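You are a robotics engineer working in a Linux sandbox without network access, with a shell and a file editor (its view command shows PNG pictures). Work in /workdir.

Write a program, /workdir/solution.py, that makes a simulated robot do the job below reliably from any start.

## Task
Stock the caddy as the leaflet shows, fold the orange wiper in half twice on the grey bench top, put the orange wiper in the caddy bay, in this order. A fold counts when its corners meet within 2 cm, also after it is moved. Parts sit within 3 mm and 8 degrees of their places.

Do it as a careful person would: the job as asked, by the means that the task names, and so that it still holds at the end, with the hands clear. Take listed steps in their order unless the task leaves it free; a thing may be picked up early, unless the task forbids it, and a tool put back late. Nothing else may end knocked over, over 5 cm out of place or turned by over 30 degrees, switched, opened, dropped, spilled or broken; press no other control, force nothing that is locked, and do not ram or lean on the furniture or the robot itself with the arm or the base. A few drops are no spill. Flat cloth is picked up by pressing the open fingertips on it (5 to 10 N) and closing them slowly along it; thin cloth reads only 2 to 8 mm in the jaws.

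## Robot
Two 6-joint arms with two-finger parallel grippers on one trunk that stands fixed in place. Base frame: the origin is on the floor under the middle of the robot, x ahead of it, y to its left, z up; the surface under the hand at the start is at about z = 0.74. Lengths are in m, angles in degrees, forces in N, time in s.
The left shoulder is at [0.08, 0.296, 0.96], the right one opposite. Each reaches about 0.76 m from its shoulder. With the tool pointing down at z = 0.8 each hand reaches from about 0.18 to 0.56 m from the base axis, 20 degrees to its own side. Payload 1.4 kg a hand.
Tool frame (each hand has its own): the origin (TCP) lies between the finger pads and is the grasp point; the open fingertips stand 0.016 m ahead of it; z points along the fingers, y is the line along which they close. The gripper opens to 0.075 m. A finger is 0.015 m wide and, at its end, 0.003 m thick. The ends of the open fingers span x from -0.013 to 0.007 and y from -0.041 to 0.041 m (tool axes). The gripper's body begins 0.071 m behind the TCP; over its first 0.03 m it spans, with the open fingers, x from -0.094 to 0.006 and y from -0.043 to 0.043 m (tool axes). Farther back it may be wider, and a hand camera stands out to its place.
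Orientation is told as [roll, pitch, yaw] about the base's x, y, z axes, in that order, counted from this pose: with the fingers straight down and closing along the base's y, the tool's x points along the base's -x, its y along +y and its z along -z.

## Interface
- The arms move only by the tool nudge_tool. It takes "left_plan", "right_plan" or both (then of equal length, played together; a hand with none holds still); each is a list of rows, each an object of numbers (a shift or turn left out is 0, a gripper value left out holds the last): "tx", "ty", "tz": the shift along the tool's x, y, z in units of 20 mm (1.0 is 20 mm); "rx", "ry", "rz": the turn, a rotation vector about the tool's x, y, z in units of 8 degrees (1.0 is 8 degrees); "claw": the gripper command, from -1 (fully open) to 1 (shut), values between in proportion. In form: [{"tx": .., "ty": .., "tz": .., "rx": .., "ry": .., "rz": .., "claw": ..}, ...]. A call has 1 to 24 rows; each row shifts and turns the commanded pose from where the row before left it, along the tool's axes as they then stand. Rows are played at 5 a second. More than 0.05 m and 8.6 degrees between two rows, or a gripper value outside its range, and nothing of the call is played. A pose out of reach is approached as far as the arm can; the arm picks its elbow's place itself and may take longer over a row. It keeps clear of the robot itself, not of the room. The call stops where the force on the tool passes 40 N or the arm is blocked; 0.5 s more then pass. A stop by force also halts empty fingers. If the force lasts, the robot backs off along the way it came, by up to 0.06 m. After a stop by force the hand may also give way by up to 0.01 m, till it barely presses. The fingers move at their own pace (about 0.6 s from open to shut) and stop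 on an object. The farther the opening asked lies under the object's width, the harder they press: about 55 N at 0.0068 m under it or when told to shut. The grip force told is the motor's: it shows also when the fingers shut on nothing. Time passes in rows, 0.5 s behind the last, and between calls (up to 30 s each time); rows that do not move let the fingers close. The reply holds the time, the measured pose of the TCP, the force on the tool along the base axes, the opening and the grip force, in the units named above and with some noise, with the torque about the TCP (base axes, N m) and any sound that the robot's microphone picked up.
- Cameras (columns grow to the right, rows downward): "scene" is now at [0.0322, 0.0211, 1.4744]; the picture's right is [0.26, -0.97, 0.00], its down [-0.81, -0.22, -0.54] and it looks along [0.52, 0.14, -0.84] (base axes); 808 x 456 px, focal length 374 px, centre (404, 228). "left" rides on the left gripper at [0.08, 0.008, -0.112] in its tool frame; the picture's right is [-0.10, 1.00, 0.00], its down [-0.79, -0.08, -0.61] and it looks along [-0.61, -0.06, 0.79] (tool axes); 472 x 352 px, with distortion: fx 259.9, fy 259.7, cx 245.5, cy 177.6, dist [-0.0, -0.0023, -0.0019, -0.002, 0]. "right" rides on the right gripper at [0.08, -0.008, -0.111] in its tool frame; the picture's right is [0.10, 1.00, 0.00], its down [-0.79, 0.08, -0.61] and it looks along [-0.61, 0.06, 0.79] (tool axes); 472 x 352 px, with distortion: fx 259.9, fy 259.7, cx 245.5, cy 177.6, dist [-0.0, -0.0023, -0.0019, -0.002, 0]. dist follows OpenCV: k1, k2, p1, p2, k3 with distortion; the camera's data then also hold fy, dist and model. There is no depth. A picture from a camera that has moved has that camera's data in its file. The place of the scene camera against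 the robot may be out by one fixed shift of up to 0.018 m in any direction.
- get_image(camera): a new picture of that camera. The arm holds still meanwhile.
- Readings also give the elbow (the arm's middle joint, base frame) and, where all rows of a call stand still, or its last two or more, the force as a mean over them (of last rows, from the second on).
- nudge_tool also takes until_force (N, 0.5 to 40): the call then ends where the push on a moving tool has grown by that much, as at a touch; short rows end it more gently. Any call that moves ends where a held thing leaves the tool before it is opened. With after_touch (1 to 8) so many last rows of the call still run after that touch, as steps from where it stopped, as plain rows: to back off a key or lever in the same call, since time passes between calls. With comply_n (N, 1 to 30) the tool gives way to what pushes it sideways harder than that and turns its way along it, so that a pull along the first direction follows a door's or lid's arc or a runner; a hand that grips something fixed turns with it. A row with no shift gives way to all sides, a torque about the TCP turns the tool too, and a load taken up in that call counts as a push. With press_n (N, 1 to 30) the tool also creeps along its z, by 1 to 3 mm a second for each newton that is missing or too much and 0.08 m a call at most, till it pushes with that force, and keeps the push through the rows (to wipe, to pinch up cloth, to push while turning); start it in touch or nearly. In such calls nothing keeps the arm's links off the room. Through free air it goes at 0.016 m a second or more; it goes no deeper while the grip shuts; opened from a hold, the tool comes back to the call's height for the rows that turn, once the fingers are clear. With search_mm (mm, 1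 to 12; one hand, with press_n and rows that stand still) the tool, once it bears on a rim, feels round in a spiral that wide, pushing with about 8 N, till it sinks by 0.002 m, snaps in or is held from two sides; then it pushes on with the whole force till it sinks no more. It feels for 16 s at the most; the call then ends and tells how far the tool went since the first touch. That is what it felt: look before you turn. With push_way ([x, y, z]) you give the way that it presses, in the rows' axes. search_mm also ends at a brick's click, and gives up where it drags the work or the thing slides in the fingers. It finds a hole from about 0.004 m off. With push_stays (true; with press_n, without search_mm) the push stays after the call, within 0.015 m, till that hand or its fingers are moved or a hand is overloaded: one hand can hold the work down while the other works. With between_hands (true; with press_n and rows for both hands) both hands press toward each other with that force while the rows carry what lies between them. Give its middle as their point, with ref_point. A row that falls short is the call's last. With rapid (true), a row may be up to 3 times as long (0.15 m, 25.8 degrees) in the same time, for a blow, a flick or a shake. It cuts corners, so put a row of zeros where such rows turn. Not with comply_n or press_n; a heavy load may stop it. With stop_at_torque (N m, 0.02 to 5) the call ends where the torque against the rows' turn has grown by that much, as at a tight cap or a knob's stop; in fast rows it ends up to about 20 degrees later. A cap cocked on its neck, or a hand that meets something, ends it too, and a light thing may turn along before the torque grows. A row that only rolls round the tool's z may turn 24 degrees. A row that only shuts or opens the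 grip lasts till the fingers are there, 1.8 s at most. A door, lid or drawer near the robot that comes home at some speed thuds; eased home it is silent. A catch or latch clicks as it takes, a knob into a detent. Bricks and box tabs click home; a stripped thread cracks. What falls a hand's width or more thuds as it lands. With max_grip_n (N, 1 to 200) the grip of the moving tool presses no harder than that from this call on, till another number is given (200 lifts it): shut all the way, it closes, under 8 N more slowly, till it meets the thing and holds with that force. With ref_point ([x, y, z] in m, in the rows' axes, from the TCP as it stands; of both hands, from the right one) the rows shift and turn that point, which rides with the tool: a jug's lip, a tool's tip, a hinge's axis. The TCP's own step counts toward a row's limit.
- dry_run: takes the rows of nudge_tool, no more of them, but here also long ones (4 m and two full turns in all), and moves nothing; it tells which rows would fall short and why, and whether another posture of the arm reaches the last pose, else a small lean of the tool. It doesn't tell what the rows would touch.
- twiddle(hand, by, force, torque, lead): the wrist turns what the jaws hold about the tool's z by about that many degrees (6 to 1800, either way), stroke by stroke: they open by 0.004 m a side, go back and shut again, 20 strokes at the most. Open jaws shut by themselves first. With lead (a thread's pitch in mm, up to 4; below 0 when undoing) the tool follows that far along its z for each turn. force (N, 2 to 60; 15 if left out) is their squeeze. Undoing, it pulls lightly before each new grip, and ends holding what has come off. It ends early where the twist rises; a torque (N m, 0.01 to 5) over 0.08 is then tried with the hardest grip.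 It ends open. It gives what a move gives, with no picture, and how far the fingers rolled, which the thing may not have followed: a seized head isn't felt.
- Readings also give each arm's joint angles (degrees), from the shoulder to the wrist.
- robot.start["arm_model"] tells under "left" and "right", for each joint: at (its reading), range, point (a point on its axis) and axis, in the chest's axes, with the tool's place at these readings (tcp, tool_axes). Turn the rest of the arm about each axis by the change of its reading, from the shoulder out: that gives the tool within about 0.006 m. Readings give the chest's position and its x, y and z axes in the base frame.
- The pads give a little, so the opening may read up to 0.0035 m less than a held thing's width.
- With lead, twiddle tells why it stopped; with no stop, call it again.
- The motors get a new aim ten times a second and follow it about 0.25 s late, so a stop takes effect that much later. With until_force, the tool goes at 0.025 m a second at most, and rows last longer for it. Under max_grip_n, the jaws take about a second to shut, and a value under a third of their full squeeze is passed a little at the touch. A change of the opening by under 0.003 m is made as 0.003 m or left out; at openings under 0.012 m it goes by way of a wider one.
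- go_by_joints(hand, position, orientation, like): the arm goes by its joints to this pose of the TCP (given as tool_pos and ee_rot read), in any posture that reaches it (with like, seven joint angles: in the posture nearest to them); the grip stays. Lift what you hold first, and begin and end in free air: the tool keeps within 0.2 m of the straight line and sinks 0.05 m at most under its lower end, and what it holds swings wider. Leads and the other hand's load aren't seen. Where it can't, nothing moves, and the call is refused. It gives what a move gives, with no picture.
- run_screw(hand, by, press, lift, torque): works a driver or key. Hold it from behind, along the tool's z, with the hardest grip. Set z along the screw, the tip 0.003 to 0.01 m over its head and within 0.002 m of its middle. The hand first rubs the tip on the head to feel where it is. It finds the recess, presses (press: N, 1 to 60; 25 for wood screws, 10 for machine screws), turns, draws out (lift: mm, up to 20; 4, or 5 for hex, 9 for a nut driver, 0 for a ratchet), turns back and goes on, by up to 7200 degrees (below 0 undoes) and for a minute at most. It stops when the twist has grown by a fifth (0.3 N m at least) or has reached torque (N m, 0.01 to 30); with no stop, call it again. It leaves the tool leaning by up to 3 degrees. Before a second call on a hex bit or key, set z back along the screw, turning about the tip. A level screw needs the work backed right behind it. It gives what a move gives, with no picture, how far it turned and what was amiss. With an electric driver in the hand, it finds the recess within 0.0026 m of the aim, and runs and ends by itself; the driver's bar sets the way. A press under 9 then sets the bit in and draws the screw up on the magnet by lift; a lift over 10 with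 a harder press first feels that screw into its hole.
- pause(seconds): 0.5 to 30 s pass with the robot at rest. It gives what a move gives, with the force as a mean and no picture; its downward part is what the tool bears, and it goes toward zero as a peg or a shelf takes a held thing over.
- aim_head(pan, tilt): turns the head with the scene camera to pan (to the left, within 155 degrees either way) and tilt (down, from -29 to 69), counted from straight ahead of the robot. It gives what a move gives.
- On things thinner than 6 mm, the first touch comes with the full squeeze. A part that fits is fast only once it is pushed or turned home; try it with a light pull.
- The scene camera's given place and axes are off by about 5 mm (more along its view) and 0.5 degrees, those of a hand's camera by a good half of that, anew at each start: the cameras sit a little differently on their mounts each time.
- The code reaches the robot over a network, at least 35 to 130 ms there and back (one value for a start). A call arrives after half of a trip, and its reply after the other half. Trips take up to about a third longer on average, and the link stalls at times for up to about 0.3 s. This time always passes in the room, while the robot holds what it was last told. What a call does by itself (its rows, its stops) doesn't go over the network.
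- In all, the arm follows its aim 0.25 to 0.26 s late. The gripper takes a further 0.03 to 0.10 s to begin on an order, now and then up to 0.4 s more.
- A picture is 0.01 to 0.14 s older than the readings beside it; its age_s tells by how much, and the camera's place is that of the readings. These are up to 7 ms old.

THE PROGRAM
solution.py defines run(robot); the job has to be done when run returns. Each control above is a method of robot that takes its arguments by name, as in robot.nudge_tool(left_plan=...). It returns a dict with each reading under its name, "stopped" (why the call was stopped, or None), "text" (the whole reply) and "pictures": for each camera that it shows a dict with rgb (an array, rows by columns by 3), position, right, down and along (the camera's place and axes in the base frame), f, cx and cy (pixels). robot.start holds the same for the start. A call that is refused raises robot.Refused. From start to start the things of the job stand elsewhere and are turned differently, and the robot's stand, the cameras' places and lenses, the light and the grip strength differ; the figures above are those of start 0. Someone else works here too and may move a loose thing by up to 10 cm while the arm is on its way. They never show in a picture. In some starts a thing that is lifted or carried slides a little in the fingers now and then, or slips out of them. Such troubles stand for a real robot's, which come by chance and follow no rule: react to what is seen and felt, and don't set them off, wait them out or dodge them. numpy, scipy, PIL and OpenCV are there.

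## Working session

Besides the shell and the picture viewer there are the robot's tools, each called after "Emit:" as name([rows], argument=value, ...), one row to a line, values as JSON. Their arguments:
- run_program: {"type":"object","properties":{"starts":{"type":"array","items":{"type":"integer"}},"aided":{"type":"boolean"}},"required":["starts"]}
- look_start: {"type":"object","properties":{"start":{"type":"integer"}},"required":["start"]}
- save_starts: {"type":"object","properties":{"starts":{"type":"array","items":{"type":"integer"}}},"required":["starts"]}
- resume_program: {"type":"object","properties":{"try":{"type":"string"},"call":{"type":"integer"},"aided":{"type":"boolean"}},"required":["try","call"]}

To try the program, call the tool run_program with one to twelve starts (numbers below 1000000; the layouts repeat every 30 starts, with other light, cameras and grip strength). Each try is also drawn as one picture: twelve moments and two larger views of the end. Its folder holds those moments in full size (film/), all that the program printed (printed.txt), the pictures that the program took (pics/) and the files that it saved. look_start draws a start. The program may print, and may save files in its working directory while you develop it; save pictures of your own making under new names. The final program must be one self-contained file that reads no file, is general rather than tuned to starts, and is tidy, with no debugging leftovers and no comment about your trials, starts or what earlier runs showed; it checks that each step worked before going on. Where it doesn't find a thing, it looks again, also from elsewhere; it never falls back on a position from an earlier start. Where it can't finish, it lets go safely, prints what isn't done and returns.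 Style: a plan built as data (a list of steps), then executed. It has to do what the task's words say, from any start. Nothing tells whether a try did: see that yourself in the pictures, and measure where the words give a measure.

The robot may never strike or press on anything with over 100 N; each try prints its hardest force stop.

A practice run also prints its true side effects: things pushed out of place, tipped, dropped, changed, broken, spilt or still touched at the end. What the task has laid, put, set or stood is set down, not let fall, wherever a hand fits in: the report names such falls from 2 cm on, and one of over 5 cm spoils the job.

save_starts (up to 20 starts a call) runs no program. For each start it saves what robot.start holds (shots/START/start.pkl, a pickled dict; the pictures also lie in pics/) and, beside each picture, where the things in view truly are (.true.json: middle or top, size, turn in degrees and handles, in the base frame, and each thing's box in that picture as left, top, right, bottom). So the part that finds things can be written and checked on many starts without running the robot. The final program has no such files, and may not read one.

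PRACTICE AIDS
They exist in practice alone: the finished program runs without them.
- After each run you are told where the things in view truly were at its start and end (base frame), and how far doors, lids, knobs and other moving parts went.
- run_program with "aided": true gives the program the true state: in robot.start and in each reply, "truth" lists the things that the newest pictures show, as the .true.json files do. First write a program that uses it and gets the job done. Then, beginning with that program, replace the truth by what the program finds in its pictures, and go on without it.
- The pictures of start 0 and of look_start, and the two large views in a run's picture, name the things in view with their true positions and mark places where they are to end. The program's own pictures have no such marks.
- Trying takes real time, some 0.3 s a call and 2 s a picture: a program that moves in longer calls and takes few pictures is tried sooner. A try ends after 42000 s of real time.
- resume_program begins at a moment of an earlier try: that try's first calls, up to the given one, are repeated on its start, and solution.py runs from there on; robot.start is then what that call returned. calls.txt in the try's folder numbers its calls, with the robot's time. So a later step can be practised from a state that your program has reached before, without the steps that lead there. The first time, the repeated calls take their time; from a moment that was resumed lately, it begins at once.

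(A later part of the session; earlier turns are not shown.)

View /workdir/view/v.png

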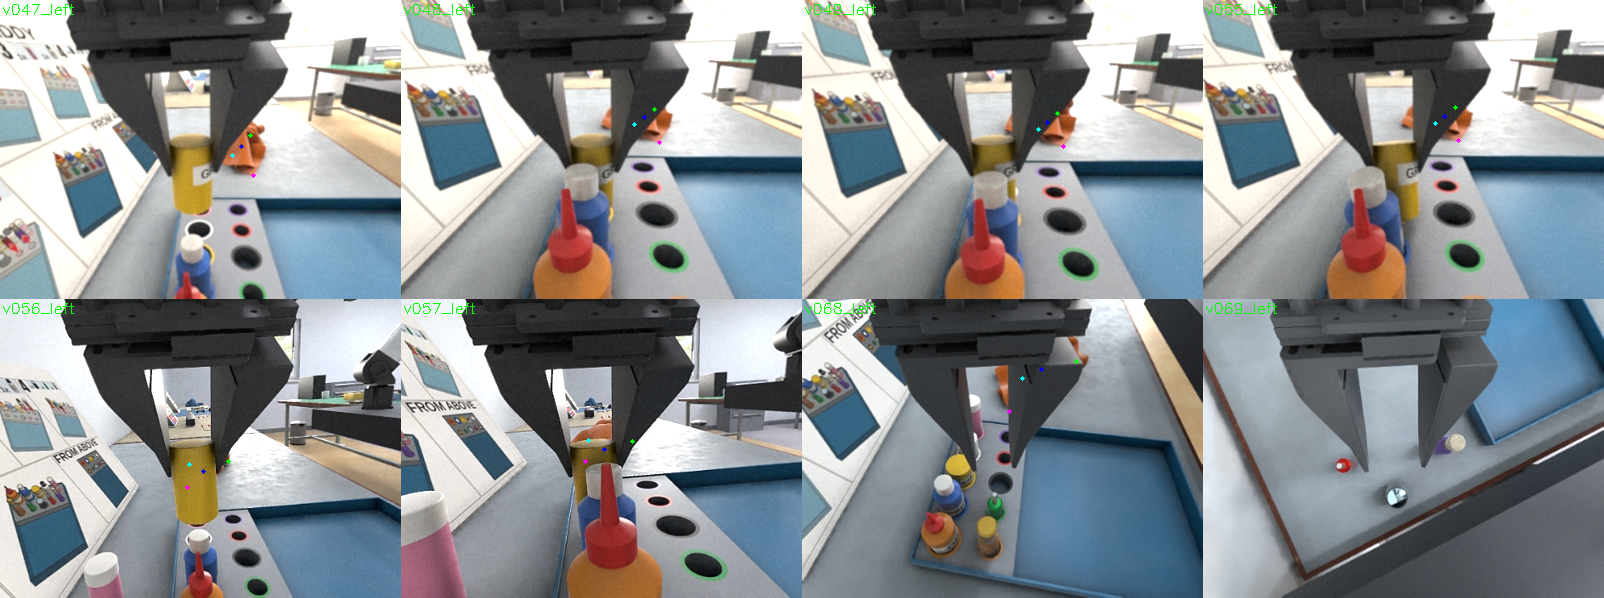

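```bash
cd /workdir/dev; grep -E "\] (down|held|grip|direct|sight [0-9]+|TROUBLE).*loupe" ../runs/195_start25/log.txt | sed -E 's/^\[[0-9]+s c[0-9]+ t[0-9.]+\] //; s/ +/ /g' | cut -c1-110 | awk '!/err \[ ?-?[0-9][0-9][0-9]/' | sed -n 5,24p; grep -h "\] held " ../runs/195*/log.txt | python3 -c "
import sys,re,numpy as np
for l in sys.stdin:
    m=[np.array(x.split(),float) for x in re.findall(r'\[([-\d. e]+)\]',l)]
    if len(m)==2 and ((m[0][:4].argmax()>0 and m[0][4]>0.5) or (abs(m[1][2])>4 and m[0][:4].argmax()==0)): print(re.sub(' +',' ',l.split('] held')[1].strip()))"
```

```text
sight 80 loupe [0.13 0.44] err [ 30.6 -63.5 -0.1] tilt 0.1 0
sight 82 loupe [0.5 0.35] err [-28.7 76.4 -8.2] tilt 88.5 0
sight 83 loupe [0.67 0.84] err [-2.1 3.2 -0.5] tilt 0.0 0
direct loupe True 13.9 20.7
sight 84 loupe [0.34 0.53] err [-2.5 1.8 -0. ] tilt 0.0 0
sight 85 loupe [0.3 0.83] err [-0.3 0.5 -0. ] tilt 0.1 0
grip loupe 0.024 0.0232 [ 0.9 0.5 -0.1]
held 86 loupe [0.86 0.68 0.62 0.75 0.79 2.06] err [-3.3 1.6 -0.6] tilt 0.4 0
held 87 loupe [ 0.56 0.64 0.68 0.75 0.89 19.13] err [ -2.9 0.9 -19.9] tilt 0.4 1
down loupe est [-2. -2.2 -2.7] true [-2.8 1.4 17. ] tilt 1 F [0.7 0.8 2. ] lean 34
TROUBLE loupe the loupe is not found
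sight 93 loupe [0.48 0.35] err [-8.9 3.4 19.1] tilt 0.0 0
sight 94 loupe [0.4 0.52] err [-5.8 0.3 19. ] tilt 0.0 0
sight 95 loupe [0.41 0.41] err [-17.2 6.8 18.9] tilt 0.0 0
sight 96 loupe [0.39 0.33] err [-8. 9.2 19.2] tilt 0.0 0
sight 97 loupe [0.43 0.41] err [-15.8 13.5 18.6] tilt 0.0 0
sight 98 loupe [0.22 0.32] err [-4.2 5.5 18.8] tilt 0.0 0
sight 99 loupe [0.45 0.18] err [-9.7 2.8 19.2] tilt 0.0 0
sight 100 loupe [0.38 0.36] err [-3.4 16.8 18.8] tilt 0.0 0
sight 101 loupe [0.32 0.4 ] err [52.2 85.6 10. ] tilt 90.0 0
124 swab tube [0.49 0.38 0.33 0.26 0.45 2.33] err [-0.4 -1.1 -4.8] tilt 1.1 1
51 grease pot [ 0.24 0.13 0.2 0.33 0.51 17.94] err [ -0.8 -4. -18.6] tilt 0.9 6
60 brass brush [0.73 0.58 0.59 0.56 0.58 0.57] err [-0.9 0.2 -4.2] tilt 0.3 0
47 grease pot [0.4 0.34 0.36 0.34 0.38 0.91] err [-0.6 -1.3 -4.3] tilt 1.0 3
53 grease pot [ 0.15 0.09 0.05 0.15 0.3 19.6 ] err [ 0.6 -5.8 -18.7] tilt 0.9 17
55 grease pot [0.47 0.6 0.18 0.17 0.54 7.36] err [ 0. -5.6 -5.5] tilt 2.1 18
87 loupe [ 0.56 0.64 0.68 0.75 0.89 19.13] err [ -2.9 0.9 -19.9] tilt 0.4 1
```

```bash
cd /workdir/dev; wc -l src/*; cat src/50_stocking.py
```

```text
   113 src/00_head.py
   308 src/10_arm.py
   105 src/20_view.py
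   148 src/25_things.py
   286 src/30_deck.py
   167 src/35_parts.py
   198 src/40_room.py
   218 src/45_survey.py
   331 src/50_stocking.py
   177 src/60_wiper.py
   225 src/62_handling.py
   180 src/64_spreading.py
   409 src/66_folding.py
   120 src/90_run.py
  2985 total
# ---------------------------------------------------------------- stocking the caddy

PART_GRIP = 20.0
# Where a part's axis crosses the pads, in the tool's frame: well inside, near the rear corner, near the front corner.
PAD_POINTS = np.array([(-0.003, 0, 0.004), (0.001, 0, 0.011), (-0.006, 0, 0.012)])
TOOL_Y = np.array([0.0, 1.0, 0.0])
TAKING_GAP, LEAVING_GAP, OVER, CLEAR, DETOUR = 0.012, 0.008, 0.032, 0.105, 25.0
# Where a part is aimed, beside its socket as seen, in one try after another.
FEELING_ROUND = np.array([0, 0, 2, 2, 2, 3.5, 3.5, 3.5, 0])[:, None] / 1000 * level(np.array([0, 0, 0, 120, 240, 60, 180, 300, 0]))


@dataclass
class Way:
    """How the hand comes to a part's place: how the part lies in the tool's frame and where the tool's y points.

    The hand comes straight down from a height, and to that height from above and behind.
    It stops short where the fingers would meet the floor.
    """

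    held: Part
    across: np.ndarray = None
    height: float = OVER
    short: float = 0.0
    cost: float = np.inf

    def pose(self, place, rise=0.0):
        return shifted(place.frame(self.across) @ np.linalg.inv(self.held.frame(TOOL_Y)), (self.short + rise) * UP)

    def clear_of(self, place):
        pose = self.pose(place)
        return shifted(pose, backing(pose[:3, :3]))


def backing(axes):
    """The shift from a part's place to above all parts, so far back that the hand's camera shows the place."""
    lean = np.degrees(np.arccos(np.clip(-axes[..., 2:, 2], -1, 1)))
    return CLEAR * UP - unit(axes[..., 2] * [1, 1, 0]) * 0.003 * np.clip(lean - 20, 0, 45)


def width_held(held):
    """The part's width where its axis passes nearest to the pads' middle."""
    height = (PAD_POINTS[0] - held.foot) @ held.axis
    return 2 * held.kind.radius_at(min(height - 0.006, held.kind.length - 0.001))


def grips_for(kind, plain=False):
    """The ways in which a part may lie in the tool's frame, and what each costs; the camera had best not look along its axis."""
    height = np.clip(kind.shoulder - 0.007, 0.037, 0.058)
    spots = [(height, PAD_POINTS[0], 0), (height, PAD_POINTS[1], 5), (height, PAD_POINTS[2], 5)]
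    if kind.radii[-2] > 0.007 and kind.length > kind.shoulder:
        spots.append((kind.length - 0.002, PAD_POINTS[2], 15))
    grips = [(Part(kind, point - height * axis, axis), cost + (angle / 40) ** 2 + 10 * max(axis @ unit(CAMERA_PLACE - point), 0) ** 40)
             for height, point, cost in spots[:1 if plain else None] for angle in range(-140, 141, 5)
             for axis in [-np.array([np.sin(np.radians(angle)), 0, np.cos(np.radians(angle))])]]
    return [held for held, _ in grips], np.array([cost for _, cost in grips])


def strain(arm, points, axes):
    """A cost that grows toward the ends of an arm's reach and has no bound beyond them."""
    spare, angle = arm.leeway(points, axes)
    costs = sum(weight * np.maximum(1 - left / wanted, 0) ** 2 for weight, left, wanted in ((8, spare, 0.04), (20, spare, 0.015), (20, angle, 10)))
    return np.where((spare > 0.003) & (angle > 1), costs, np.inf)


def ways_to(room, place, grips, play):
    """For each grip the cheapest way to a place, with the jaws open by a play."""
    kind, arm = place.kind, room.arms[PART_HAND]
    across = level(np.arange(0, 360, 6)) @ place.frame()[:3, :3].T
    poses = place.frame(across) @ np.linalg.inv([held.frame(TOOL_Y) for held in grips])[:, None]
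    points, axes = poses[..., :3, 3], poses[..., :3, :3]
    sunk = room.floor(place.middle) - (points + tip_in(axes))[..., 2] + (kind.radius + 0.003) * np.abs(axes[..., 2, 1])
    grip, spin = np.nonzero((axes[..., 2, 2] < -0.15) & (sunk < (0.012 if room.held else 0.0005)) & (strain(arm, points, axes) < np.inf))
    sunk = np.maximum(sunk[grip, spin], 0)
    points, axes, widths = points[grip, spin] + sunk[:, None] * UP, axes[grip, spin], np.array([width_held(held) for held in grips])[grip]
    near = replace(room, parts={each: part for each, part in room.parts.items() if each != kind and np.linalg.norm(part.foot - place.foot) < 0.25})
    load = place.foot + np.linspace(kind.radius, kind.length - 0.006, 4)[:, None] * place.axis

    def cost_at(shifts, loaded=True):
        gaps = np.zeros(len(points))
        for width in np.unique(widths.round(4)):
            some = widths.round(4) == width
            middles, radii = arm_balls(PART_HAND, (points + shifts)[some], axes[some], width + play)
            gaps[some] = near.clearance((middles, radii + 0.004 * (radii > 0.0075)))
        if loaded:
            gaps = np.minimum(gaps, near.distance(load + (shifts + 0 * points)[:, None]).min(1) - kind.radius)
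        return 30 * np.maximum(1 - gaps / 0.007, 0) ** 2 + 30000 * np.maximum(0.001 - gaps, 0) + strain(arm, points + shifts, axes)

    back, ways = backing(axes), [Way(held) for held in grips]
    rising = [np.maximum(cost_at((2 * OVER * UP + back) / 3), cost_at((OVER * UP + 2 * back) / 3)), 2 + np.maximum(cost_at(0.06 * UP), cost_at(0.09 * UP))]
    costs = ((solve_arm(PART_HAND, points, axes)[0][:, 5] / 70) ** 4 + 2000 * sunk + np.maximum(cost_at(0, False), cost_at(OVER * UP))
             + 0.5 * np.maximum(cost_at(back), np.min(rising, 0)))
    for k, (cost, steep) in enumerate(zip(costs, np.argmin(rising, 0))):
        if cost < min(ways[grip[k]].cost, 170 if room.held else 90):
            ways[grip[k]] = Way(grips[grip[k]], across[spin[k]], (OVER, 0.09)[steep], sunk[k], cost)
    return ways


def costs_to(room, place, grips):
    return np.array([way.cost for way in ways_to(room, place, grips, LEAVING_GAP if place.seated else TAKING_GAP)])


def spare_places(room, kind, lying):
    """Free places for a part at several distances from the arm, standing and, if asked, lying."""
    points = Chart((room.front + 0.05, room.caddy[1, 3] - 0.05), (0.6, room.wall - 0.08), 0.01).points(0.0).reshape(-1, 3)
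    points[:, 2] = room.floor(points)
    free = room.distance(points + 0.015 * UP, but=kind)
    reach, places = np.linalg.norm((points - arm_root(PART_HAND))[:, :2], axis=1), []
    for wanted in (0.3, 0.38, 0.46, 0.54):
        best = (np.minimum(free, 0.09) - np.abs(reach - wanted)).argmax()
        if free[best] > 0.035:
            places.append(Part(kind, points[best]))
        if lying and free[best] > 0.055 and wanted < 0.5:
            outward = heading_of(points[best] - arm_root(PART_HAND))
            places += [Part(kind, points[best] + kind.radius * UP - axis * kind.length / 2, axis) for axis in level(outward + np.arange(0, 360, 90))]
    return places


def plan_leg(room, kind):
    """The way to take a part, unless it is held, and where to put it: into its socket, or down for a better grip."""
    seat, part = kind.seat(room.caddy), room.parts.get(kind)
    for plain in (True, False):
        grips, own = ([room.held], 0) if room.held else grips_for(kind, plain)
        takes = [Way(room.held, cost=0.0)] if room.held else ways_to(room, part, grips, TAKING_GAP)
        costs = own + np.array([way.cost for way in takes])
        totals = costs + costs_to(room, seat, grips)
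        dbg('direct', kind.name, plain, round(costs.min(), 1), round(totals.min(), 1))  #dbg
        if totals.min() < (np.inf if room.held else 45 if plain else 70):
            return takes[totals.argmin()], seat, totals.min()
    if np.isinf(costs.min()):
        return None, None, np.inf
    lying = room.held.axis[2] > -0.5 if room.held else part.tilt > 45
    places, (every, dear) = [seat] + spare_places(room, kind, lying), grips_for(kind)
    table = np.array([costs_to(room, place, every) for place in places])
    legs, to_go = DETOUR + (table[:, None] + table + dear).min(-1), np.r_[0, [np.inf] * (len(places) - 1)]
    for _ in range(2):
        to_go = np.minimum(to_go, (legs + to_go).min(1))
    totals = costs + (np.array([costs_to(room, place, grips) for place in places]) if room.held else table) + to_go[:, None]
    place, grip = np.unravel_index(totals.argmin(), totals.shape)
    dbg('detour', kind.name, places[place].foot, places[place].axis, round(totals.min(), 1))  #dbg
    return takes[grip], places[place], totals.min()


def sight_held(view, held):
    """How the held part lies in the tool's frame, by the hand's picture; it may have slid downward in the jaws."""
    hidden, maps, part = cover(view), paints_of(view), held.moved(view.tool)
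    across, pivot = view.tool[:3, 1], (PAD_POINTS[0] - held.foot) @ held.axis
    fits = []
    for slide in (0, 0.006, 0.012, 0.018):
        start = part.moved(pose_of(-slide * UP))

        def prior(each):
            shift = each.foot - start.foot + pivot * (each.axis - start.axis)
            return np.r_[shift / [0.0012, 0.0012, 0.003 if slide else 0.001], shift @ across / 0.001, (each.axis - start.axis) / 0.015]

        fitted, share = fit_part(view, start, hidden, prior)
        fits.append((share + match_part(maps, part.kind, fitted.foot[None], fitted.axis, hidden)[0] / 2 - 0.07 * bool(slide), share, fitted))
    _, share, fitted = max(fits, key=lambda fit: fit[0])
    dbg_part('held', view, None, fitted, *[fit[0] for fit in fits], share, 1e3 * fitted.apart(part))  #dbg
    return fitted.moved(np.linalg.inv(view.tool)) if share > 0.5 else held


def sight_seat(view, room, search=0):
    """The held part's socket, put right across the line of sight by the rings that the hand's picture shows."""
    kind, hidden = room.held.kind, cover(view, [room.held.moved(view.tool), *room.parts.values()])
    sighting = sight_deck(view, room.caddy, 0, hidden) or search and sight_deck(view, room.caddy, search, hidden)
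    mouth, off = carry(room.caddy, kind.socket), np.zeros(3)
    if sighting and sighting.marks >= 60:
        off, sight = carry(sighting.caddy, kind.socket) - mouth, unit(mouth - view.eye)
        off -= (off @ sight) * sight
    dbg('deck', view.n, sighting and sighting.marks, np.round(1e3 * off, 1))  #dbg
    astray = np.linalg.norm(off) > 0.005 if sighting else (~hidden(carry(room.caddy, ring_samples(32)[0]))).mean() > 0.6
    if search and astray and not room.just_surveyed:
        raise Trouble("the caddy is not where it was")
    return kind.seat(shifted(room.caddy, off))


def go(rig, *poses, **options):
    """Take the parts' hand through poses."""
    stopped = rig.move({PART_HAND: poses}, **options)
    if stopped:
        raise Trouble(f"a move was cut short ({stopped})")


def set_jaws(rig, opening, **options):
    rig.shift({PART_HAND: np.zeros(3)}, jaws={PART_HAND: opening}, rest=2, **options)


def resight(rig, room, part, within):
    """A part as the hand's camera shows it now, if it shows its place."""
    view = rig.look(PART_HAND)
    seen, merit = sight_part(view, room, part, within) if shows(view, room, part) else (part, LIKELY)
    if merit < LIKELY:
        del room.parts[part.kind]
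        raise Trouble(f"the {part.kind.name} is not where it should be")
    return seen


def pick_up(rig, room, part, way):
    """Come down on a part, sighted on the way, take it and lift it clear."""
    arm, kind, width = rig.arms[PART_HAND], part.kind, width_held(way.held)
    travel(rig, room, {PART_HAND: way.clear_of(part)}, BENCH_Z + 0.14, jaws={PART_HAND: width + TAKING_GAP}, rest=1)
    part = resight(rig, room, part, 0.008)
    go(rig, way.pose(part, way.height), way.pose(part, OVER), step=0.025, rest=1)
    part = resight(rig, room, part, 0.005)
    go(rig, way.pose(part, OVER - 0.008), way.pose(part), step=0.012)
    rig.settle({PART_HAND: way.pose(part)}, within=0.003, tries=1)
    held, room.last_hold = part.moved(np.linalg.inv(arm.pose)), part.foot
    set_jaws(rig, SHUT, max_grip_n=PART_GRIP)
    dbg('grip', kind.name, round(width, 4), arm.opening, np.round(1e3 * (held.foot - way.held.foot), 1))  #dbg
    del room.parts[kind]
    if not -0.0045 < arm.opening - width < 0.002:
        set_jaws(rig, width + TAKING_GAP)
        raise Trouble(f"the fingers missed the {kind.name}")
    room.held = Part(kind, held.foot * [1, 0, 1], unit(held.axis * [1, 0, 1]))
    go(rig, way.pose(part, OVER), way.pose(part, way.height), way.clear_of(part), step=0.03)


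def way_with_held(room, place):
    way = ways_to(room, place, [room.held], LEAVING_GAP if place.seated else TAKING_GAP)[0]
    if way.across is None:
        raise Trouble(f"the {place.kind.name} cannot be put down as it is held")
    return way


def sink(rig, room, way, seat, slack):
    """Lower the held part from over its socket into it, to within a slack; where it meets the deck, lift it again and tell so."""
    def rise():
        return room.held.moved(rig.arms[PART_HAND].pose).foot[2] - seat.foot[2]

    go(rig, way.pose(seat, OVER - 0.002), way.pose(seat, OVER - 0.005), step=0.004)
    go(rig, way.pose(seat, OVER - 0.007), way.pose(seat, OVER - 0.009), step=0.004, touching=rise() < 0.023)
    dbg_sink('over', rig, room, seat)  #dbg
    go(rig, way.pose(seat, 0.009), step=0.004, touching=True)
    dbg_sink('in', rig, room, seat)  #dbg
    if rise() < 0.015:
        go(rig, way.pose(seat, -0.004), step=0.006, touching=True)
        dbg_sink('down', rig, room, seat)  #dbg
    if rise() < -0.002:
        go(rig, way.pose(seat, -0.009), step=0.006, touching=True)
    if rise() < slack:
        return True
    go(rig, way.pose(seat, OVER + 0.012), way.pose(seat, OVER), step=0.012, rest=1)
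    return False


def put_down(rig, room, place):
    """Lower the held part to a place, sighting it and its socket on the way; let go and see that it is there.

    A part that has slid, or was hard to get in, is looked at from a second side too.
    """
    kind, taken = place.kind, room.held
    travel(rig, room, {PART_HAND: way_with_held(room, place).clear_of(place)}, BENCH_Z + 0.14, rest=1)
    view = rig.look(PART_HAND)
    room.held, room.last_hold = sight_held(view, room.held), place.foot
    place = sight_seat(view, room, search=30) if place.seated else place
    way = way_with_held(room, place)
    go(rig, way.pose(place, way.height), way.pose(place, OVER), step=0.02, rest=1)
    for count, aside in enumerate(FEELING_ROUND):
        view = rig.look(PART_HAND)
        way.held = room.held = sight_held(view, room.held)
        if not place.seated:
            go(rig, way.pose(place, 0.008), step=0.008)
            go(rig, way.pose(place, -0.002), step=0.004, touching=True)
            break
        place = sight_seat(view, room)
        if sink(rig, room, way, replace(place, foot=place.foot + aside), min(0.007 + 0.001 * count, 0.012)):
            break
    else:
        go(rig, way.pose(place, way.height), way.clear_of(place), step=0.03)
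        set_aside(rig, room)
        raise Trouble(f"the {kind.name} does not go into its socket")
    set_jaws(rig, width_held(room.held) + (LEAVING_GAP if place.seated else TAKING_GAP), touching=True)
    room.held, room.parts[kind], room.just_surveyed = None, replace(place, sure=True), False
    rig.move({PART_HAND: [way.pose(place, rise) for rise in (0.005, 0.012, 0.02, OVER)]}, touching=True)
    go(rig, way.pose(place, way.height), way.clear_of(place), step=0.03, rest=1)
    seen = resight(rig, room, room.parts[kind], 0.003 if place.seated else 0.012)
    if not place.seated:
        room.parts[kind] = seen
    elif count > 1 or way.held.apart(taken) > 0.006:
        room.parts[kind].sure = False
        inspect_parts(rig, room, [carry(rig.arms[PART_HAND].pose, CAMERA_PLACE)])


def set_aside(rig, room):
    """Put the held part down in the free place that the hand gets to best."""
    places = spare_places(room, room.held.kind, lying=True)
    put_down(rig, room, min(places, key=lambda place: costs_to(room, place, [room.held])[0]))


def stock(kind, rig, room):
    """Bring a part into its socket, by way of other places where one grip does not do."""
    if room.held and room.held.kind != kind:
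        set_aside(rig, room)
    for _ in range(4):
        if is_seated(kind, rig, room):
            return
        if kind not in room.parts and not room.held:
            raise Trouble(f"the {kind.name} is not found")
        way, place, cost = plan_leg(room, kind)
        if np.isinf(cost):
            raise Trouble(f"the hand finds no way with the {kind.name}")
        if not room.held:
            pick_up(rig, room, room.parts[kind], way)
        put_down(rig, room, place)


def is_seated(kind, rig, room):
    return kind in room.parts and room.parts[kind].seated


def regain_parts(rig, room):
    """After trouble: feel whether a part is still held, rise straight up and find everything anew."""
    arm = rig.arms[PART_HAND]
    if room.held:
        set_jaws(rig, SHUT, max_grip_n=PART_GRIP)
        if arm.opening < 0.007:
            room.held, room.last_hold = None, at_height(arm.point, BENCH_Z)
    if arm.point[2] < BENCH_Z + 0.12:
        rig.move({PART_HAND: [shifted(arm.pose, 0.04 * UP), shifted(arm.pose, backing(arm.pose[:3, :3]))]}, step=0.02)
    survey_room(rig, room)



def free_hands(rig, room):
    """Put down what is still held, take the hands out of the way and lift the limit on the grip."""
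    if room.held:
        set_aside(rig, room)
    park(rig, room)
    set_jaws(rig, FULL_OPENING, max_grip_n=200)
```

```bash
cd /workdir/dev; cat src/00_head.py src/90_run.py src/45_survey.py; cat build.py; cat ed.py
```

```text
"""Stock the press care caddy, fold the orange wiper twice and lay it in the caddy's bay.

Lengths are in metres and angles in degrees unless a name says otherwise. A pose is a
4 x 4 matrix in the base frame. The arms' readings are some degrees off, so the program
first fits their errors to pictures of the caddy's deck and then works in corrected poses.
"""

from collections import Counter
from collections.abc import Callable
from contextlib import suppress
from dataclasses import dataclass, field, replace
from functools import cached_property, lru_cache, partial
from itertools import permutations, product, repeat

import cv2
import numpy as np
from scipy import ndimage
from scipy.optimize import least_squares
from scipy.spatial.distance import cdist
from scipy.spatial.transform import Rotation

BENCH_Z, HEAD_TILT = 0.74, 57
UP = np.array([0.0, 0.0, 1.0])


class Trouble(Exception):
    """A step could not be done."""


class Spoilt(Trouble):
    """A step could not be done, and it is no use to repeat it without those before it."""


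# ---------------------------------------------------------------- poses


def pose_of(point, axes=np.eye(3)):
    pose = np.eye(4)
    pose[:3, :3], pose[:3, 3] = axes, point
    return pose


def small_motion(six):
    """The pose given by a shift and a rotation vector in radians."""
    return pose_of(six[:3], Rotation.from_rotvec(six[3:6]).as_matrix())


def turn_about_z(angle):
    return small_motion([0, 0, 0, 0, 0, np.radians(angle)])


def six_of(pose):
    return np.r_[pose[:3, 3], Rotation.from_matrix(pose[:3, :3]).as_rotvec()]


def between(start, end):
    """The end pose as seen from the start pose."""
    return np.linalg.solve(start, end)


def carry(pose, points):
    return np.asarray(points) @ pose[:3, :3].T + pose[:3, 3]


def shifted(pose, by):
    return pose_of(pose[:3, 3] + by, pose[:3, :3])


def blend(start, end, share):
    turn = Rotation.from_matrix(start[:3, :3].T @ end[:3, :3]).as_rotvec()
    axes = start[:3, :3] @ Rotation.from_rotvec(turn * share).as_matrix()
    return pose_of(start[:3, 3] + share * (end[:3, 3] - start[:3, 3]), axes)


def gap(start, end):
    """Distance and angle between two poses."""
    six = six_of(between(start, end))
    return np.linalg.norm(six[:3]), np.degrees(np.linalg.norm(six[3:]))


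def unit(vector):
    vector = np.asarray(vector, float)
    return vector / np.maximum(np.linalg.norm(vector, axis=-1, keepdims=True), 1e-12)


def level(heading):
    """The level unit vector with this heading."""
    angle = np.radians(heading)
    return np.stack([np.cos(angle), np.sin(angle), 0 * angle], -1)


def heading_of(vector):
    return np.degrees(np.arctan2(vector[..., 1], vector[..., 0]))


def wrapped(angle):
    return (angle + 180) % 360 - 180


def at_height(point, z):
    return np.array([point[0], point[1], z])


def tool_axes(heading, lean, roll=0.0):
    """Axes of a tool whose fingers lean from straight down toward a heading."""
    angles = np.stack(np.broadcast_arrays(roll, -np.asarray(lean), heading), -1)
    return Rotation.from_euler("xyz", angles, degrees=True).as_matrix() * [-1, 1, -1]


def tool_pose(point, heading, lean, roll=0.0):
    return pose_of(point, tool_axes(heading, lean, roll))




# ---------------------------------------------------------------- the job


# The time on the robot's clock from which on a failed step is not tried again, and the same for a vital one.
PATIENCE = {False: 5000, True: 6000}


@dataclass
class Step:
    """A step of the job: how it is done, how its result is checked, and how the robot gets clear after trouble.

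    A step that has spoilt the work goes back to the one named by back_to. When its tries or the
    time are used up, the job goes on without it, unless it is vital.
    """

    name: str
    do: Callable
    check: Callable
    recover: Callable
    tries: int
    back_to: str = None
    vital: bool = False


def wiper_step(name, do, check, tries, **options):
    def act(rig, room):
        outline, room.wiper = room.wiper or look_over(rig, room), None
        do(rig, room, outline)

    def verify(rig, room):
        room.wiper = look_over(rig, room)
        return check(rig, room, room.wiper)

    return Step(name, act, verify, let_go, tries, **options)


def make_plan():
    spreading = "spread the wiper out"
    match_two, match_four = partial(match_corners, hands=SIDE, plies=2), partial(match_corners, hands=["left"], plies=4)
    return [
        Step("find the parts", survey_room, lambda rig, room: not missing_kinds(room), regain_parts, tries=2),
        *(Step(f"put the {kind.name} into its socket", partial(stock, kind), partial(is_seated, kind), regain_parts, tries=5) for kind in KINDS),
        Step("free the hands", free_hands, lambda rig, room: not room.held, regain_parts, tries=3),
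        wiper_step(spreading, spread_wiper, lies_flat, tries=50, vital=True),
        wiper_step("fold the wiper in half", fold_first, partial(lies_halved, within=0.045), tries=12, back_to=spreading, vital=True),
        wiper_step("match the corners of the first fold", match_two, lies_halved, tries=10, back_to=spreading),
        wiper_step("fold the wiper in half again", fold_second, lies_stacked, tries=10, back_to=spreading, vital=True),
        wiper_step("match the corners of the second fold", match_four, lies_stacked, tries=8, back_to=spreading),
        wiper_step("put the wiper into the bay", stow_wiper, lies_in_bay, tries=8, back_to=spreading, vital=True),
        wiper_step("match the corners in the bay", match_four, lies_in_bay, tries=6, back_to=spreading),
    ]


def attempt(action, rig, room):
    """What an action gives, or the trouble that it ran into."""
    try:
        return action(rig, room)
    except (Trouble, rig.robot.Refused, ValueError) as trouble:
        dbg_trouble(trouble)  #dbg
        print(f"Trouble: {trouble}")
        return Trouble(trouble)


def holds_good(step, rig, room):
    result = attempt(step.check, rig, room)
    return bool(result) and not isinstance(result, Trouble)


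def execute(plan, rig, room):
    """Go through the plan, checking each step and repeating what has failed; tells the steps that are not done."""
    names, failures, undone, index = [step.name for step in plan], Counter(), set(), 0
    while index < len(plan):
        step = plan[index]
        dbg_step(step, rig, room)  #dbg
        outcome = attempt(step.do, rig, room)
        if isinstance(outcome, Trouble):
            attempt(step.recover, rig, room)
        elif holds_good(step, rig, room):
            dbg_result(step, room, True)  #dbg
            undone.discard(step.name)
            index += 1
            continue
        dbg_result(step, room, False)  #dbg
        failures[step.name] += 1
        undone.add(step.name)
        if failures[step.name] >= step.tries or rig.time > PATIENCE[step.vital]:
            if step.vital:
                return [name for name in names if name in undone or name in names[index:]]
            index += 1
        elif step.back_to and not (type(outcome) is Trouble and failures[step.name] % 3 and holds_good(plan[index - 1], rig, room)):
            index = names.index(step.back_to)
    return [name for name in names if name in undone]


def get_bearings(rig, _=None):
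    """Find the caddy and the room, and fit the arms and the scene camera to them."""
    rig.swing({hand: park_pose(hand) for hand in SIDE})
    rig.take(rig.robot.aim_head(pan=0, tilt=HEAD_TILT))
    view = rig.look("scene")
    room = find_room(view, rig.arms)
    caddy = calibrate(rig, room)
    _D.caddy = caddy  #dbg
    view = rig.look("scene")
    rig.scene_error = fit_scene_camera(view, caddy, find_room(view, rig.arms).caddy)
    dbg_save("cal", sig=start_sig(rig.robot), caddy=caddy, arms={h: (a.errors, a.camera_error) for h, a in rig.arms.items()}, scene=rig.scene_error)  #dbg
    return replace(find_room(rig.look("scene"), rig.arms), caddy=caddy)


def run(robot):
    rig, plan = Rig(robot), make_plan()
    undone = [step.name for step in plan]
    for _ in range(3):
        room = attempt(get_bearings, rig, None)
        if not isinstance(room, Trouble):
            undone = execute(plan, rig, room)
            attempt(free_hands, rig, room)
            break
    print("Not done: " + "; ".join(undone) if undone else "The job is done.")
# ---------------------------------------------------------------- surveying the bench

PART_HAND = "left"
PART_CHART = Chart((0.14, -0.45), (0.90, 0.62), 0.002)
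CLOSE_BY, GOOD_MATCH = 0.40, 0.42
# The merit of a sighting that will do for a part known to be there, of two that will do for any part, and of one.
LIKELY, FAIR, CERTAIN = 0.6, 0.7, 0.85


def bench_edge(view, starts, way):
    """How far the bench reaches along a way from a row of points, up to its dark trim or to what hides it."""
    steps = np.arange(0, 0.45, 0.002)
    light = np.median(view.sample(view.project(starts[:, None] + steps[:, None] * way), brightness(view.rgb)[..., 0]), 0)
    return steps[np.r_[light[:-3] - light[3:] > 0.25, True].argmax() + 2]


def find_leaflet(view, caddy):
    """The pose of the pale board that leans back behind the caddy."""
    edge = [(0, y, 0) for y in np.linspace(-0.19, 0.19, 16)] + [(0, y, z) for y in (-0.21, 0.21) for z in np.linspace(0.015, 0.07, 5)]
    outward = np.array([(0, 0, -0.007)] * 16 + [(0, -0.008, 0)] * 5 + [(0, 0.008, 0)] * 5)
    places = (Chart((0.15, -0.25), (0.40, 0.2), 0.006).points(BENCH_Z) + caddy[:3, 3]).reshape(-1, 1, 3)
    light, best = brightness(view.smooth)[..., 0], (-np.inf, None)
    for heading in range(-24, 25, 3):
        axes = Rotation.from_euler("yz", [LEAFLET_LEAN, heading], degrees=True).as_matrix()
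        inner, outer = (view.sample(view.project(places + (edge + side * outward) @ axes.T), light) for side in (-1, 1))
        scores = (np.clip(inner - outer, -0.1, 0.3) + np.clip(inner - brightness(bench_colour(view)), -0.3, 0.2)).mean(1)
        best = max(best, (scores.max(), pose_of(places[scores.argmax(), 0], axes)), key=lambda each: each[0])
    return best[1]


def find_room(view, arms):
    """The caddy, the bench's front edge, the wall beside it and the leaflet, from a scene picture."""
    caddy = find_caddy(view)
    if caddy is None:
        raise Trouble("the caddy is not seen")
    x, y = caddy[:2, 3]
    beside = Chart((x - 0.1, y + 0.2), (x + 0.3, y + 0.2), 0.01).points(BENCH_Z)[:, 0]
    before = Chart((x - 0.1, y - 0.4), (x - 0.1, y + 0.3), 0.01).points(BENCH_Z)[0]
    return Room(arms, caddy, x - 0.095 - bench_edge(view, before, level(180)), y + 0.204 + bench_edge(view, beside, level(90)), find_leaflet(view, caddy))


def open_places(view, room):
    """The chart's points on whatever a part could rest on, and which of them the view is good for."""
    places = PART_CHART.points(0.0)
    places[..., 2] = room.floor(places)
    eye, local = (carry(np.linalg.inv(room.leaflet), each) for each in (view.eye, places))
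    on_board = eye + (local - eye) * (eye[0] / np.minimum(eye[0] - local[..., :1], -1e-6))
    behind = (local[..., 0] > -0.005) & (box_distance(on_board, *LEAFLET_BOX) < 0.005 + 0.3 * local[..., 0])
    near = view.tool is None or np.linalg.norm(places - view.eye, axis=-1) < CLOSE_BY
    return places, (places[..., 0] > room.front - 0.025) & (places[..., 1] < room.wall) & ~behind & near


def likely_parts(maps, kind, places, allowed, lying, hidden):
    """The few places where a kind fits a view best, standing or lying."""
    pivot = 0.3 * kind.heights[2]
    pivots = places + UP * (kind.radius if lying else pivot)
    painted = maps.view.sample(maps.view.project(pivots), maps[kind.paint]) > 0.3
    cells = np.argwhere(allowed & ndimage.binary_dilation(painted, iterations=3))
    cells = cells[::1 + len(cells) // (3000 if lying else 20000)]
    if not len(cells):
        return []
    axes, pivots = level(np.arange(0, 360, 15)) if lying else [UP], pivots[tuple(cells.T)]
    scores = np.array([match_part(maps, kind, pivots - pivot * axis, axis, hidden) for axis in axes])
    parts = []
    while len(parts) < 4 and scores.max() > 0.2:
        turn, best = np.unravel_index(scores.argmax(), scores.shape)
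        parts.append(Part(kind, pivots[best] - pivot * axes[turn], axes[turn]))
        scores[:, np.linalg.norm(pivots - pivots[best], axis=1) < 0.012] = 0
    return parts


def find_parts(view, room, kinds):
    """Those of the kinds that a view shows; what fits best is taken first and is not taken for anything else."""
    maps, (places, allowed) = paints_of(view), open_places(view, room)
    found = {kind: part for kind, part in room.parts.items() if kind not in kinds}
    for lying in (False, True):
        hidden = cover(view, found.values())
        options = [part for kind in kinds if kind not in found for part in likely_parts(maps, kind, places, allowed, lying, hidden)]
        while options:
            scores = [match_part(maps, part.kind, part.foot[None], part.axis, hidden)[0] for part in options]
            best = options[np.argmax(scores)]
            dbg('find', view.n, lying, best.kind.name, best.foot, round(max(scores), 2))  #dbg
            if max(scores) < GOOD_MATCH:
                break
            found[best.kind] = best
            hidden = cover(view, found.values(), grow=1)
            options = [part for part in options if part.kind != best.kind and best.distance(part.middle) > 0]
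    return {kind: found[kind] for kind in kinds if kind in found}


def hidden_for(view, room, part):
    """A test for a part's points that a view does not show: behind nearer parts or fingers, or within the deck."""
    ahead = [other for other in room.parts.values() if other.kind != part.kind
             and np.linalg.norm(other.foot - view.eye) < np.linalg.norm(part.foot - view.eye)]
    covered = cover(view, ahead)

    def hidden(points):
        below = np.maximum(DECK_Z + 0.001 - points[..., 2:], 0) / (view.eye[2] - points[..., 2:])
        return covered(points) | ((below[..., 0] > 0) & (room.floor(points + below * (view.eye - points)) == DECK_Z))

    return hidden


def shows(view, room, part):
    """Whether enough of a part's place is in a hand's picture to tell if the part is there."""
    return np.linalg.norm(part.foot - view.eye) < CLOSE_BY and hidden_for(view, room, part)(part_outline(part, view)[0]).mean() < 0.45


def sight_part(view, room, part, within):
    """A resting part as a hand's picture shows it near its place, and the merit of that sighting."""
    hidden, upright = hidden_for(view, room, part), part.tilt < 45
    shifts = Chart((-within,) * 2, (within,) * 2, 0.001 if upright else 0.002).points(0).reshape(-1, 3)
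    axes = [UP] if upright else level(heading_of(part.axis) + np.arange(-20, 21, 5))
    rough, score = best_match(paints_of(view), part, shifts, axes, hidden, part.kind.length / 3)
    height = BAY_Z if part.seated else room.floor(rough.middle) + (0 if upright else part.kind.radius)
    slack = np.radians(3 if part.seated or not upright else 0.3)

    def prior(each):
        return np.r_[(each.foot[2] - height) / 0.0008, (each.axis[:2] if upright else each.axis[2:]) / slack,
                     (each.middle - part.middle)[:2] / (within / 2.5)]

    seen, share = max((fit_part(view, start, hidden, prior) for start in (part, rough)), key=lambda fit: fit[1] - 0.01 * np.sum(prior(fit[0]) ** 2))
    dbg_part('sight', view, room, seen, score, share)  #dbg
    return replace(seen, sure=True), (share + 0.3 * score) * (score > 0.05)


def in_sight(pose, points):
    """Which points a hand's camera sees from close by and clear of the fingers."""
    local = carry(np.linalg.inv(pose), points) - CAMERA_PLACE
    slope, aside = (local[:, :2] / np.maximum(local[:, 2:], 1e-3)).T
    return (np.abs(slope + 0.38) < 0.22) & (np.abs(aside) < 0.6) & (np.linalg.norm(local, axis=1) < CLOSE_BY - 0.03)


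def look_at(rig, room, targets, eyes):
    """A slanting picture from close by of the first target and of as many others as may be, from a new place; or None."""
    def merit(pose):
        eye = carry(pose, CAMERA_PLACE)
        return (in_sight(pose, targets).sum() - gap(rig.arms[PART_HAND].pose, pose)[1] / 40 - 25 * max(unit(eye - targets[0])[2] - 0.82, 0)
                - 5 * sum(np.linalg.norm(eye - earlier) < 0.1 for earlier in eyes))

    pose = max(viewpoints(room, PART_HAND, targets[0]), default=None, key=merit)
    if pose is not None:
        travel(rig, room, {PART_HAND: pose}, height=BENCH_Z + 0.16, rest=1)
        eyes.append(carry(pose, CAMERA_PLACE))
        return rig.look(PART_HAND)


def missing_kinds(room):
    return [kind for kind in KINDS if kind not in room.parts and not (room.held and room.held.kind == kind)]


def inspect_parts(rig, room, eyes=()):
    """Look from close by, and not from eyes, at the parts that are not sure; forget those that do not show."""
    eyes, failures, glimpsed = list(eyes), [], set()
    while unsure := sorted((part for part in room.parts.values() if not part.sure), key=lambda part: part.foot[0]):
        view = look_at(rig, room, np.array([part.middle for part in unsure]), eyes)
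        for part in filter(partial(shows, view, room), unsure) if view else ():
            seen, merit = sight_part(view, room, part, 0.004 if part.seated else 0.016)
            if merit > CERTAIN or merit > FAIR and (part.kind in glimpsed or part.seated):
                room.parts[part.kind] = seen if not part.seated else replace(part, sure=True)
            elif merit > FAIR:
                glimpsed.add(part.kind)
        if not room.parts[unsure[0].kind].sure:
            failures.append(unsure[0].kind)
            if failures.count(unsure[0].kind) == 3:
                del room.parts[unsure[0].kind]


def search_bench(rig, room):
    """Go over the bench with the hand's camera as long as parts are missing."""
    unseen = Chart((room.front + 0.04, -0.15), (room.caddy[0, 3] + 0.3, room.wall - 0.06), 0.07).points(BENCH_Z).reshape(-1, 3)
    unseen = unseen[np.argsort(np.linalg.norm(unseen - room.last_hold, axis=1))]
    while missing_kinds(room) and len(unseen):
        view, unseen = look_at(rig, room, unseen, []), unseen[1:]
        if view:
            unseen = unseen[~in_sight(view.tool, unseen)]
            for kind, part in find_parts(view, room, missing_kinds(room)).items():
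                seen, merit = sight_part(view, room, part, 0.004)
                if merit > FAIR and shows(view, room, part):
                    room.parts[kind] = replace(seen, sure=merit > CERTAIN + 0.15)
            inspect_parts(rig, room)


def resight_caddy(rig, room):
    """Put the caddy's place right by a look at its deck from close by."""
    middle = np.mean([kind.socket for kind in KINDS], 0)
    view = look_at(rig, room, carry(room.caddy, [middle] + [kind.socket for kind in KINDS]), [])
    held = [room.held.moved(view.tool)] if view and room.held else []
    sighting = view and sight_deck(view, room.caddy, 20, cover(view, [*held, *room.parts.values()]))
    if sighting:
        heading = heading_of(sighting.caddy[:3, 0])
        place = view.on_plane(view.project(carry(sighting.caddy, middle)), DECK_Z) - carry(turn_about_z(heading), middle)
        room.shift_caddy(caddy_pose(*place[:2], heading))


def follow_caddy(rig, room, view):
    """Take over the caddy's place where a scene picture shows that it has been moved."""
    seen = find_caddy(view)
    if seen is not None and (np.array(gap(room.caddy, seen)) > (0.005, 1.2)).any():
        dbg('CADDY MOVED', gap(room.caddy, seen))  #dbg
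        room.shift_caddy(seen)
        resight_caddy(rig, room)


def survey_room(rig, room):
    """Look over the whole bench anew and find every part; those that sit in the caddy go with it."""
    park(rig, room)
    view = rig.look("scene")
    follow_caddy(rig, room, view)
    room.leaflet = find_leaflet(view, room.caddy)
    shifts = Chart((-0.008,) * 2, (0.008,) * 2, 0.002).points(0).reshape(-1, 3)
    for part in room.parts.values():
        part.sure = part.seated or best_match(paints_of(view), part, shifts, [part.axis], hidden_for(view, room, part))[1] > GOOD_MATCH
    inspect_parts(rig, room)
    room.parts |= find_parts(view, room, missing_kinds(room))
    inspect_parts(rig, room)
    search_bench(rig, room)
    room.just_surveyed = True
#!/usr/bin/env python3
"""build.py [exp.py|dev|final] [start to use when resuming] : solution.py from src/ (+ dbg + experiment); also lib.py for offline use"""
import sys,glob,os,re,pickle
import numpy as np
os.chdir(os.path.dirname(os.path.abspath(__file__)))
src=''.join(open(f).read() for f in sorted(glob.glob('src/*.py')))
cal=pickle.load(open('calcache.pkl','rb')) if os.path.exists('calcache.pkl') else {}
L=lambda a:np.round(a,6).tolist()
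for f in sorted(glob.glob('../runs/*/s*_cal.pkl')):
    c=pickle.load(open(f,'rb'))
    if int(f.split('/')[2].split('_')[0])<=136:
        for a,b in c['arms'].values():
            if len(a)==12: a[8]-=0.001
    if c.get('sig') and len(c['arms']['left'][0])==12: cal[c['sig']]=dict(start=int(f.split('/')[2].split('start')[1]),caddy=L(c['caddy']),scene=L(c['scene']),arms={h:(L(a),L(b)) for h,(a,b) in c['arms'].items()})
pickle.dump(cal,open('calcache.pkl','wb'))
use=[s for s,c in cal.items() if len(sys.argv)>2 and c['start']==int(sys.argv[2])]
d=open('dbg.py').read()+f'\n_CAL={cal!r}\n_USE={use[0] if use else None}\n'
open('lib.py','w').write(src+'\n'+d+'\n_D.on=False\n')
if len(sys.argv)>1:
    if sys.argv[1]=='final':
        out=''.join(l for l in src.splitlines(True) if not l.rstrip().endswith('#dbg')).rstrip()+'\n'
    else:
        out=src+'\n'+d+'\n'+(open(sys.argv[1]).read() if sys.argv[1]!='dev' else '')+'\n_run=run\ndef run(robot):\n    try: _run(Rec(robot))\n    except Exception:\n        import traceback; dbg(traceback.format_exc()[-900:])\n'
    compile(out,'solution.py','exec'); open('../solution.py','w').write(out)
def sub(f,a,b,n=1):
    f='src/'+f if '/' not in f else f
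    s=open(f).read(); assert a in s,(f,a); open(f,'w').write(s.replace(a,b) if n==0 else s.replace(a,b,n))
def between(f,a,b,new):
    f='src/'+f if '/' not in f else f
    s=open(f).read(); i=s.index(a); j=s.index(b,i) if b else len(s); open(f,'w').write(s[:i]+new+s[j:])
W,H,S,F,R,ST,SV='60_wiper.py','62_handling.py','64_spreading.py','66_folding.py','90_run.py','50_stocking.py','45_survey.py'
```

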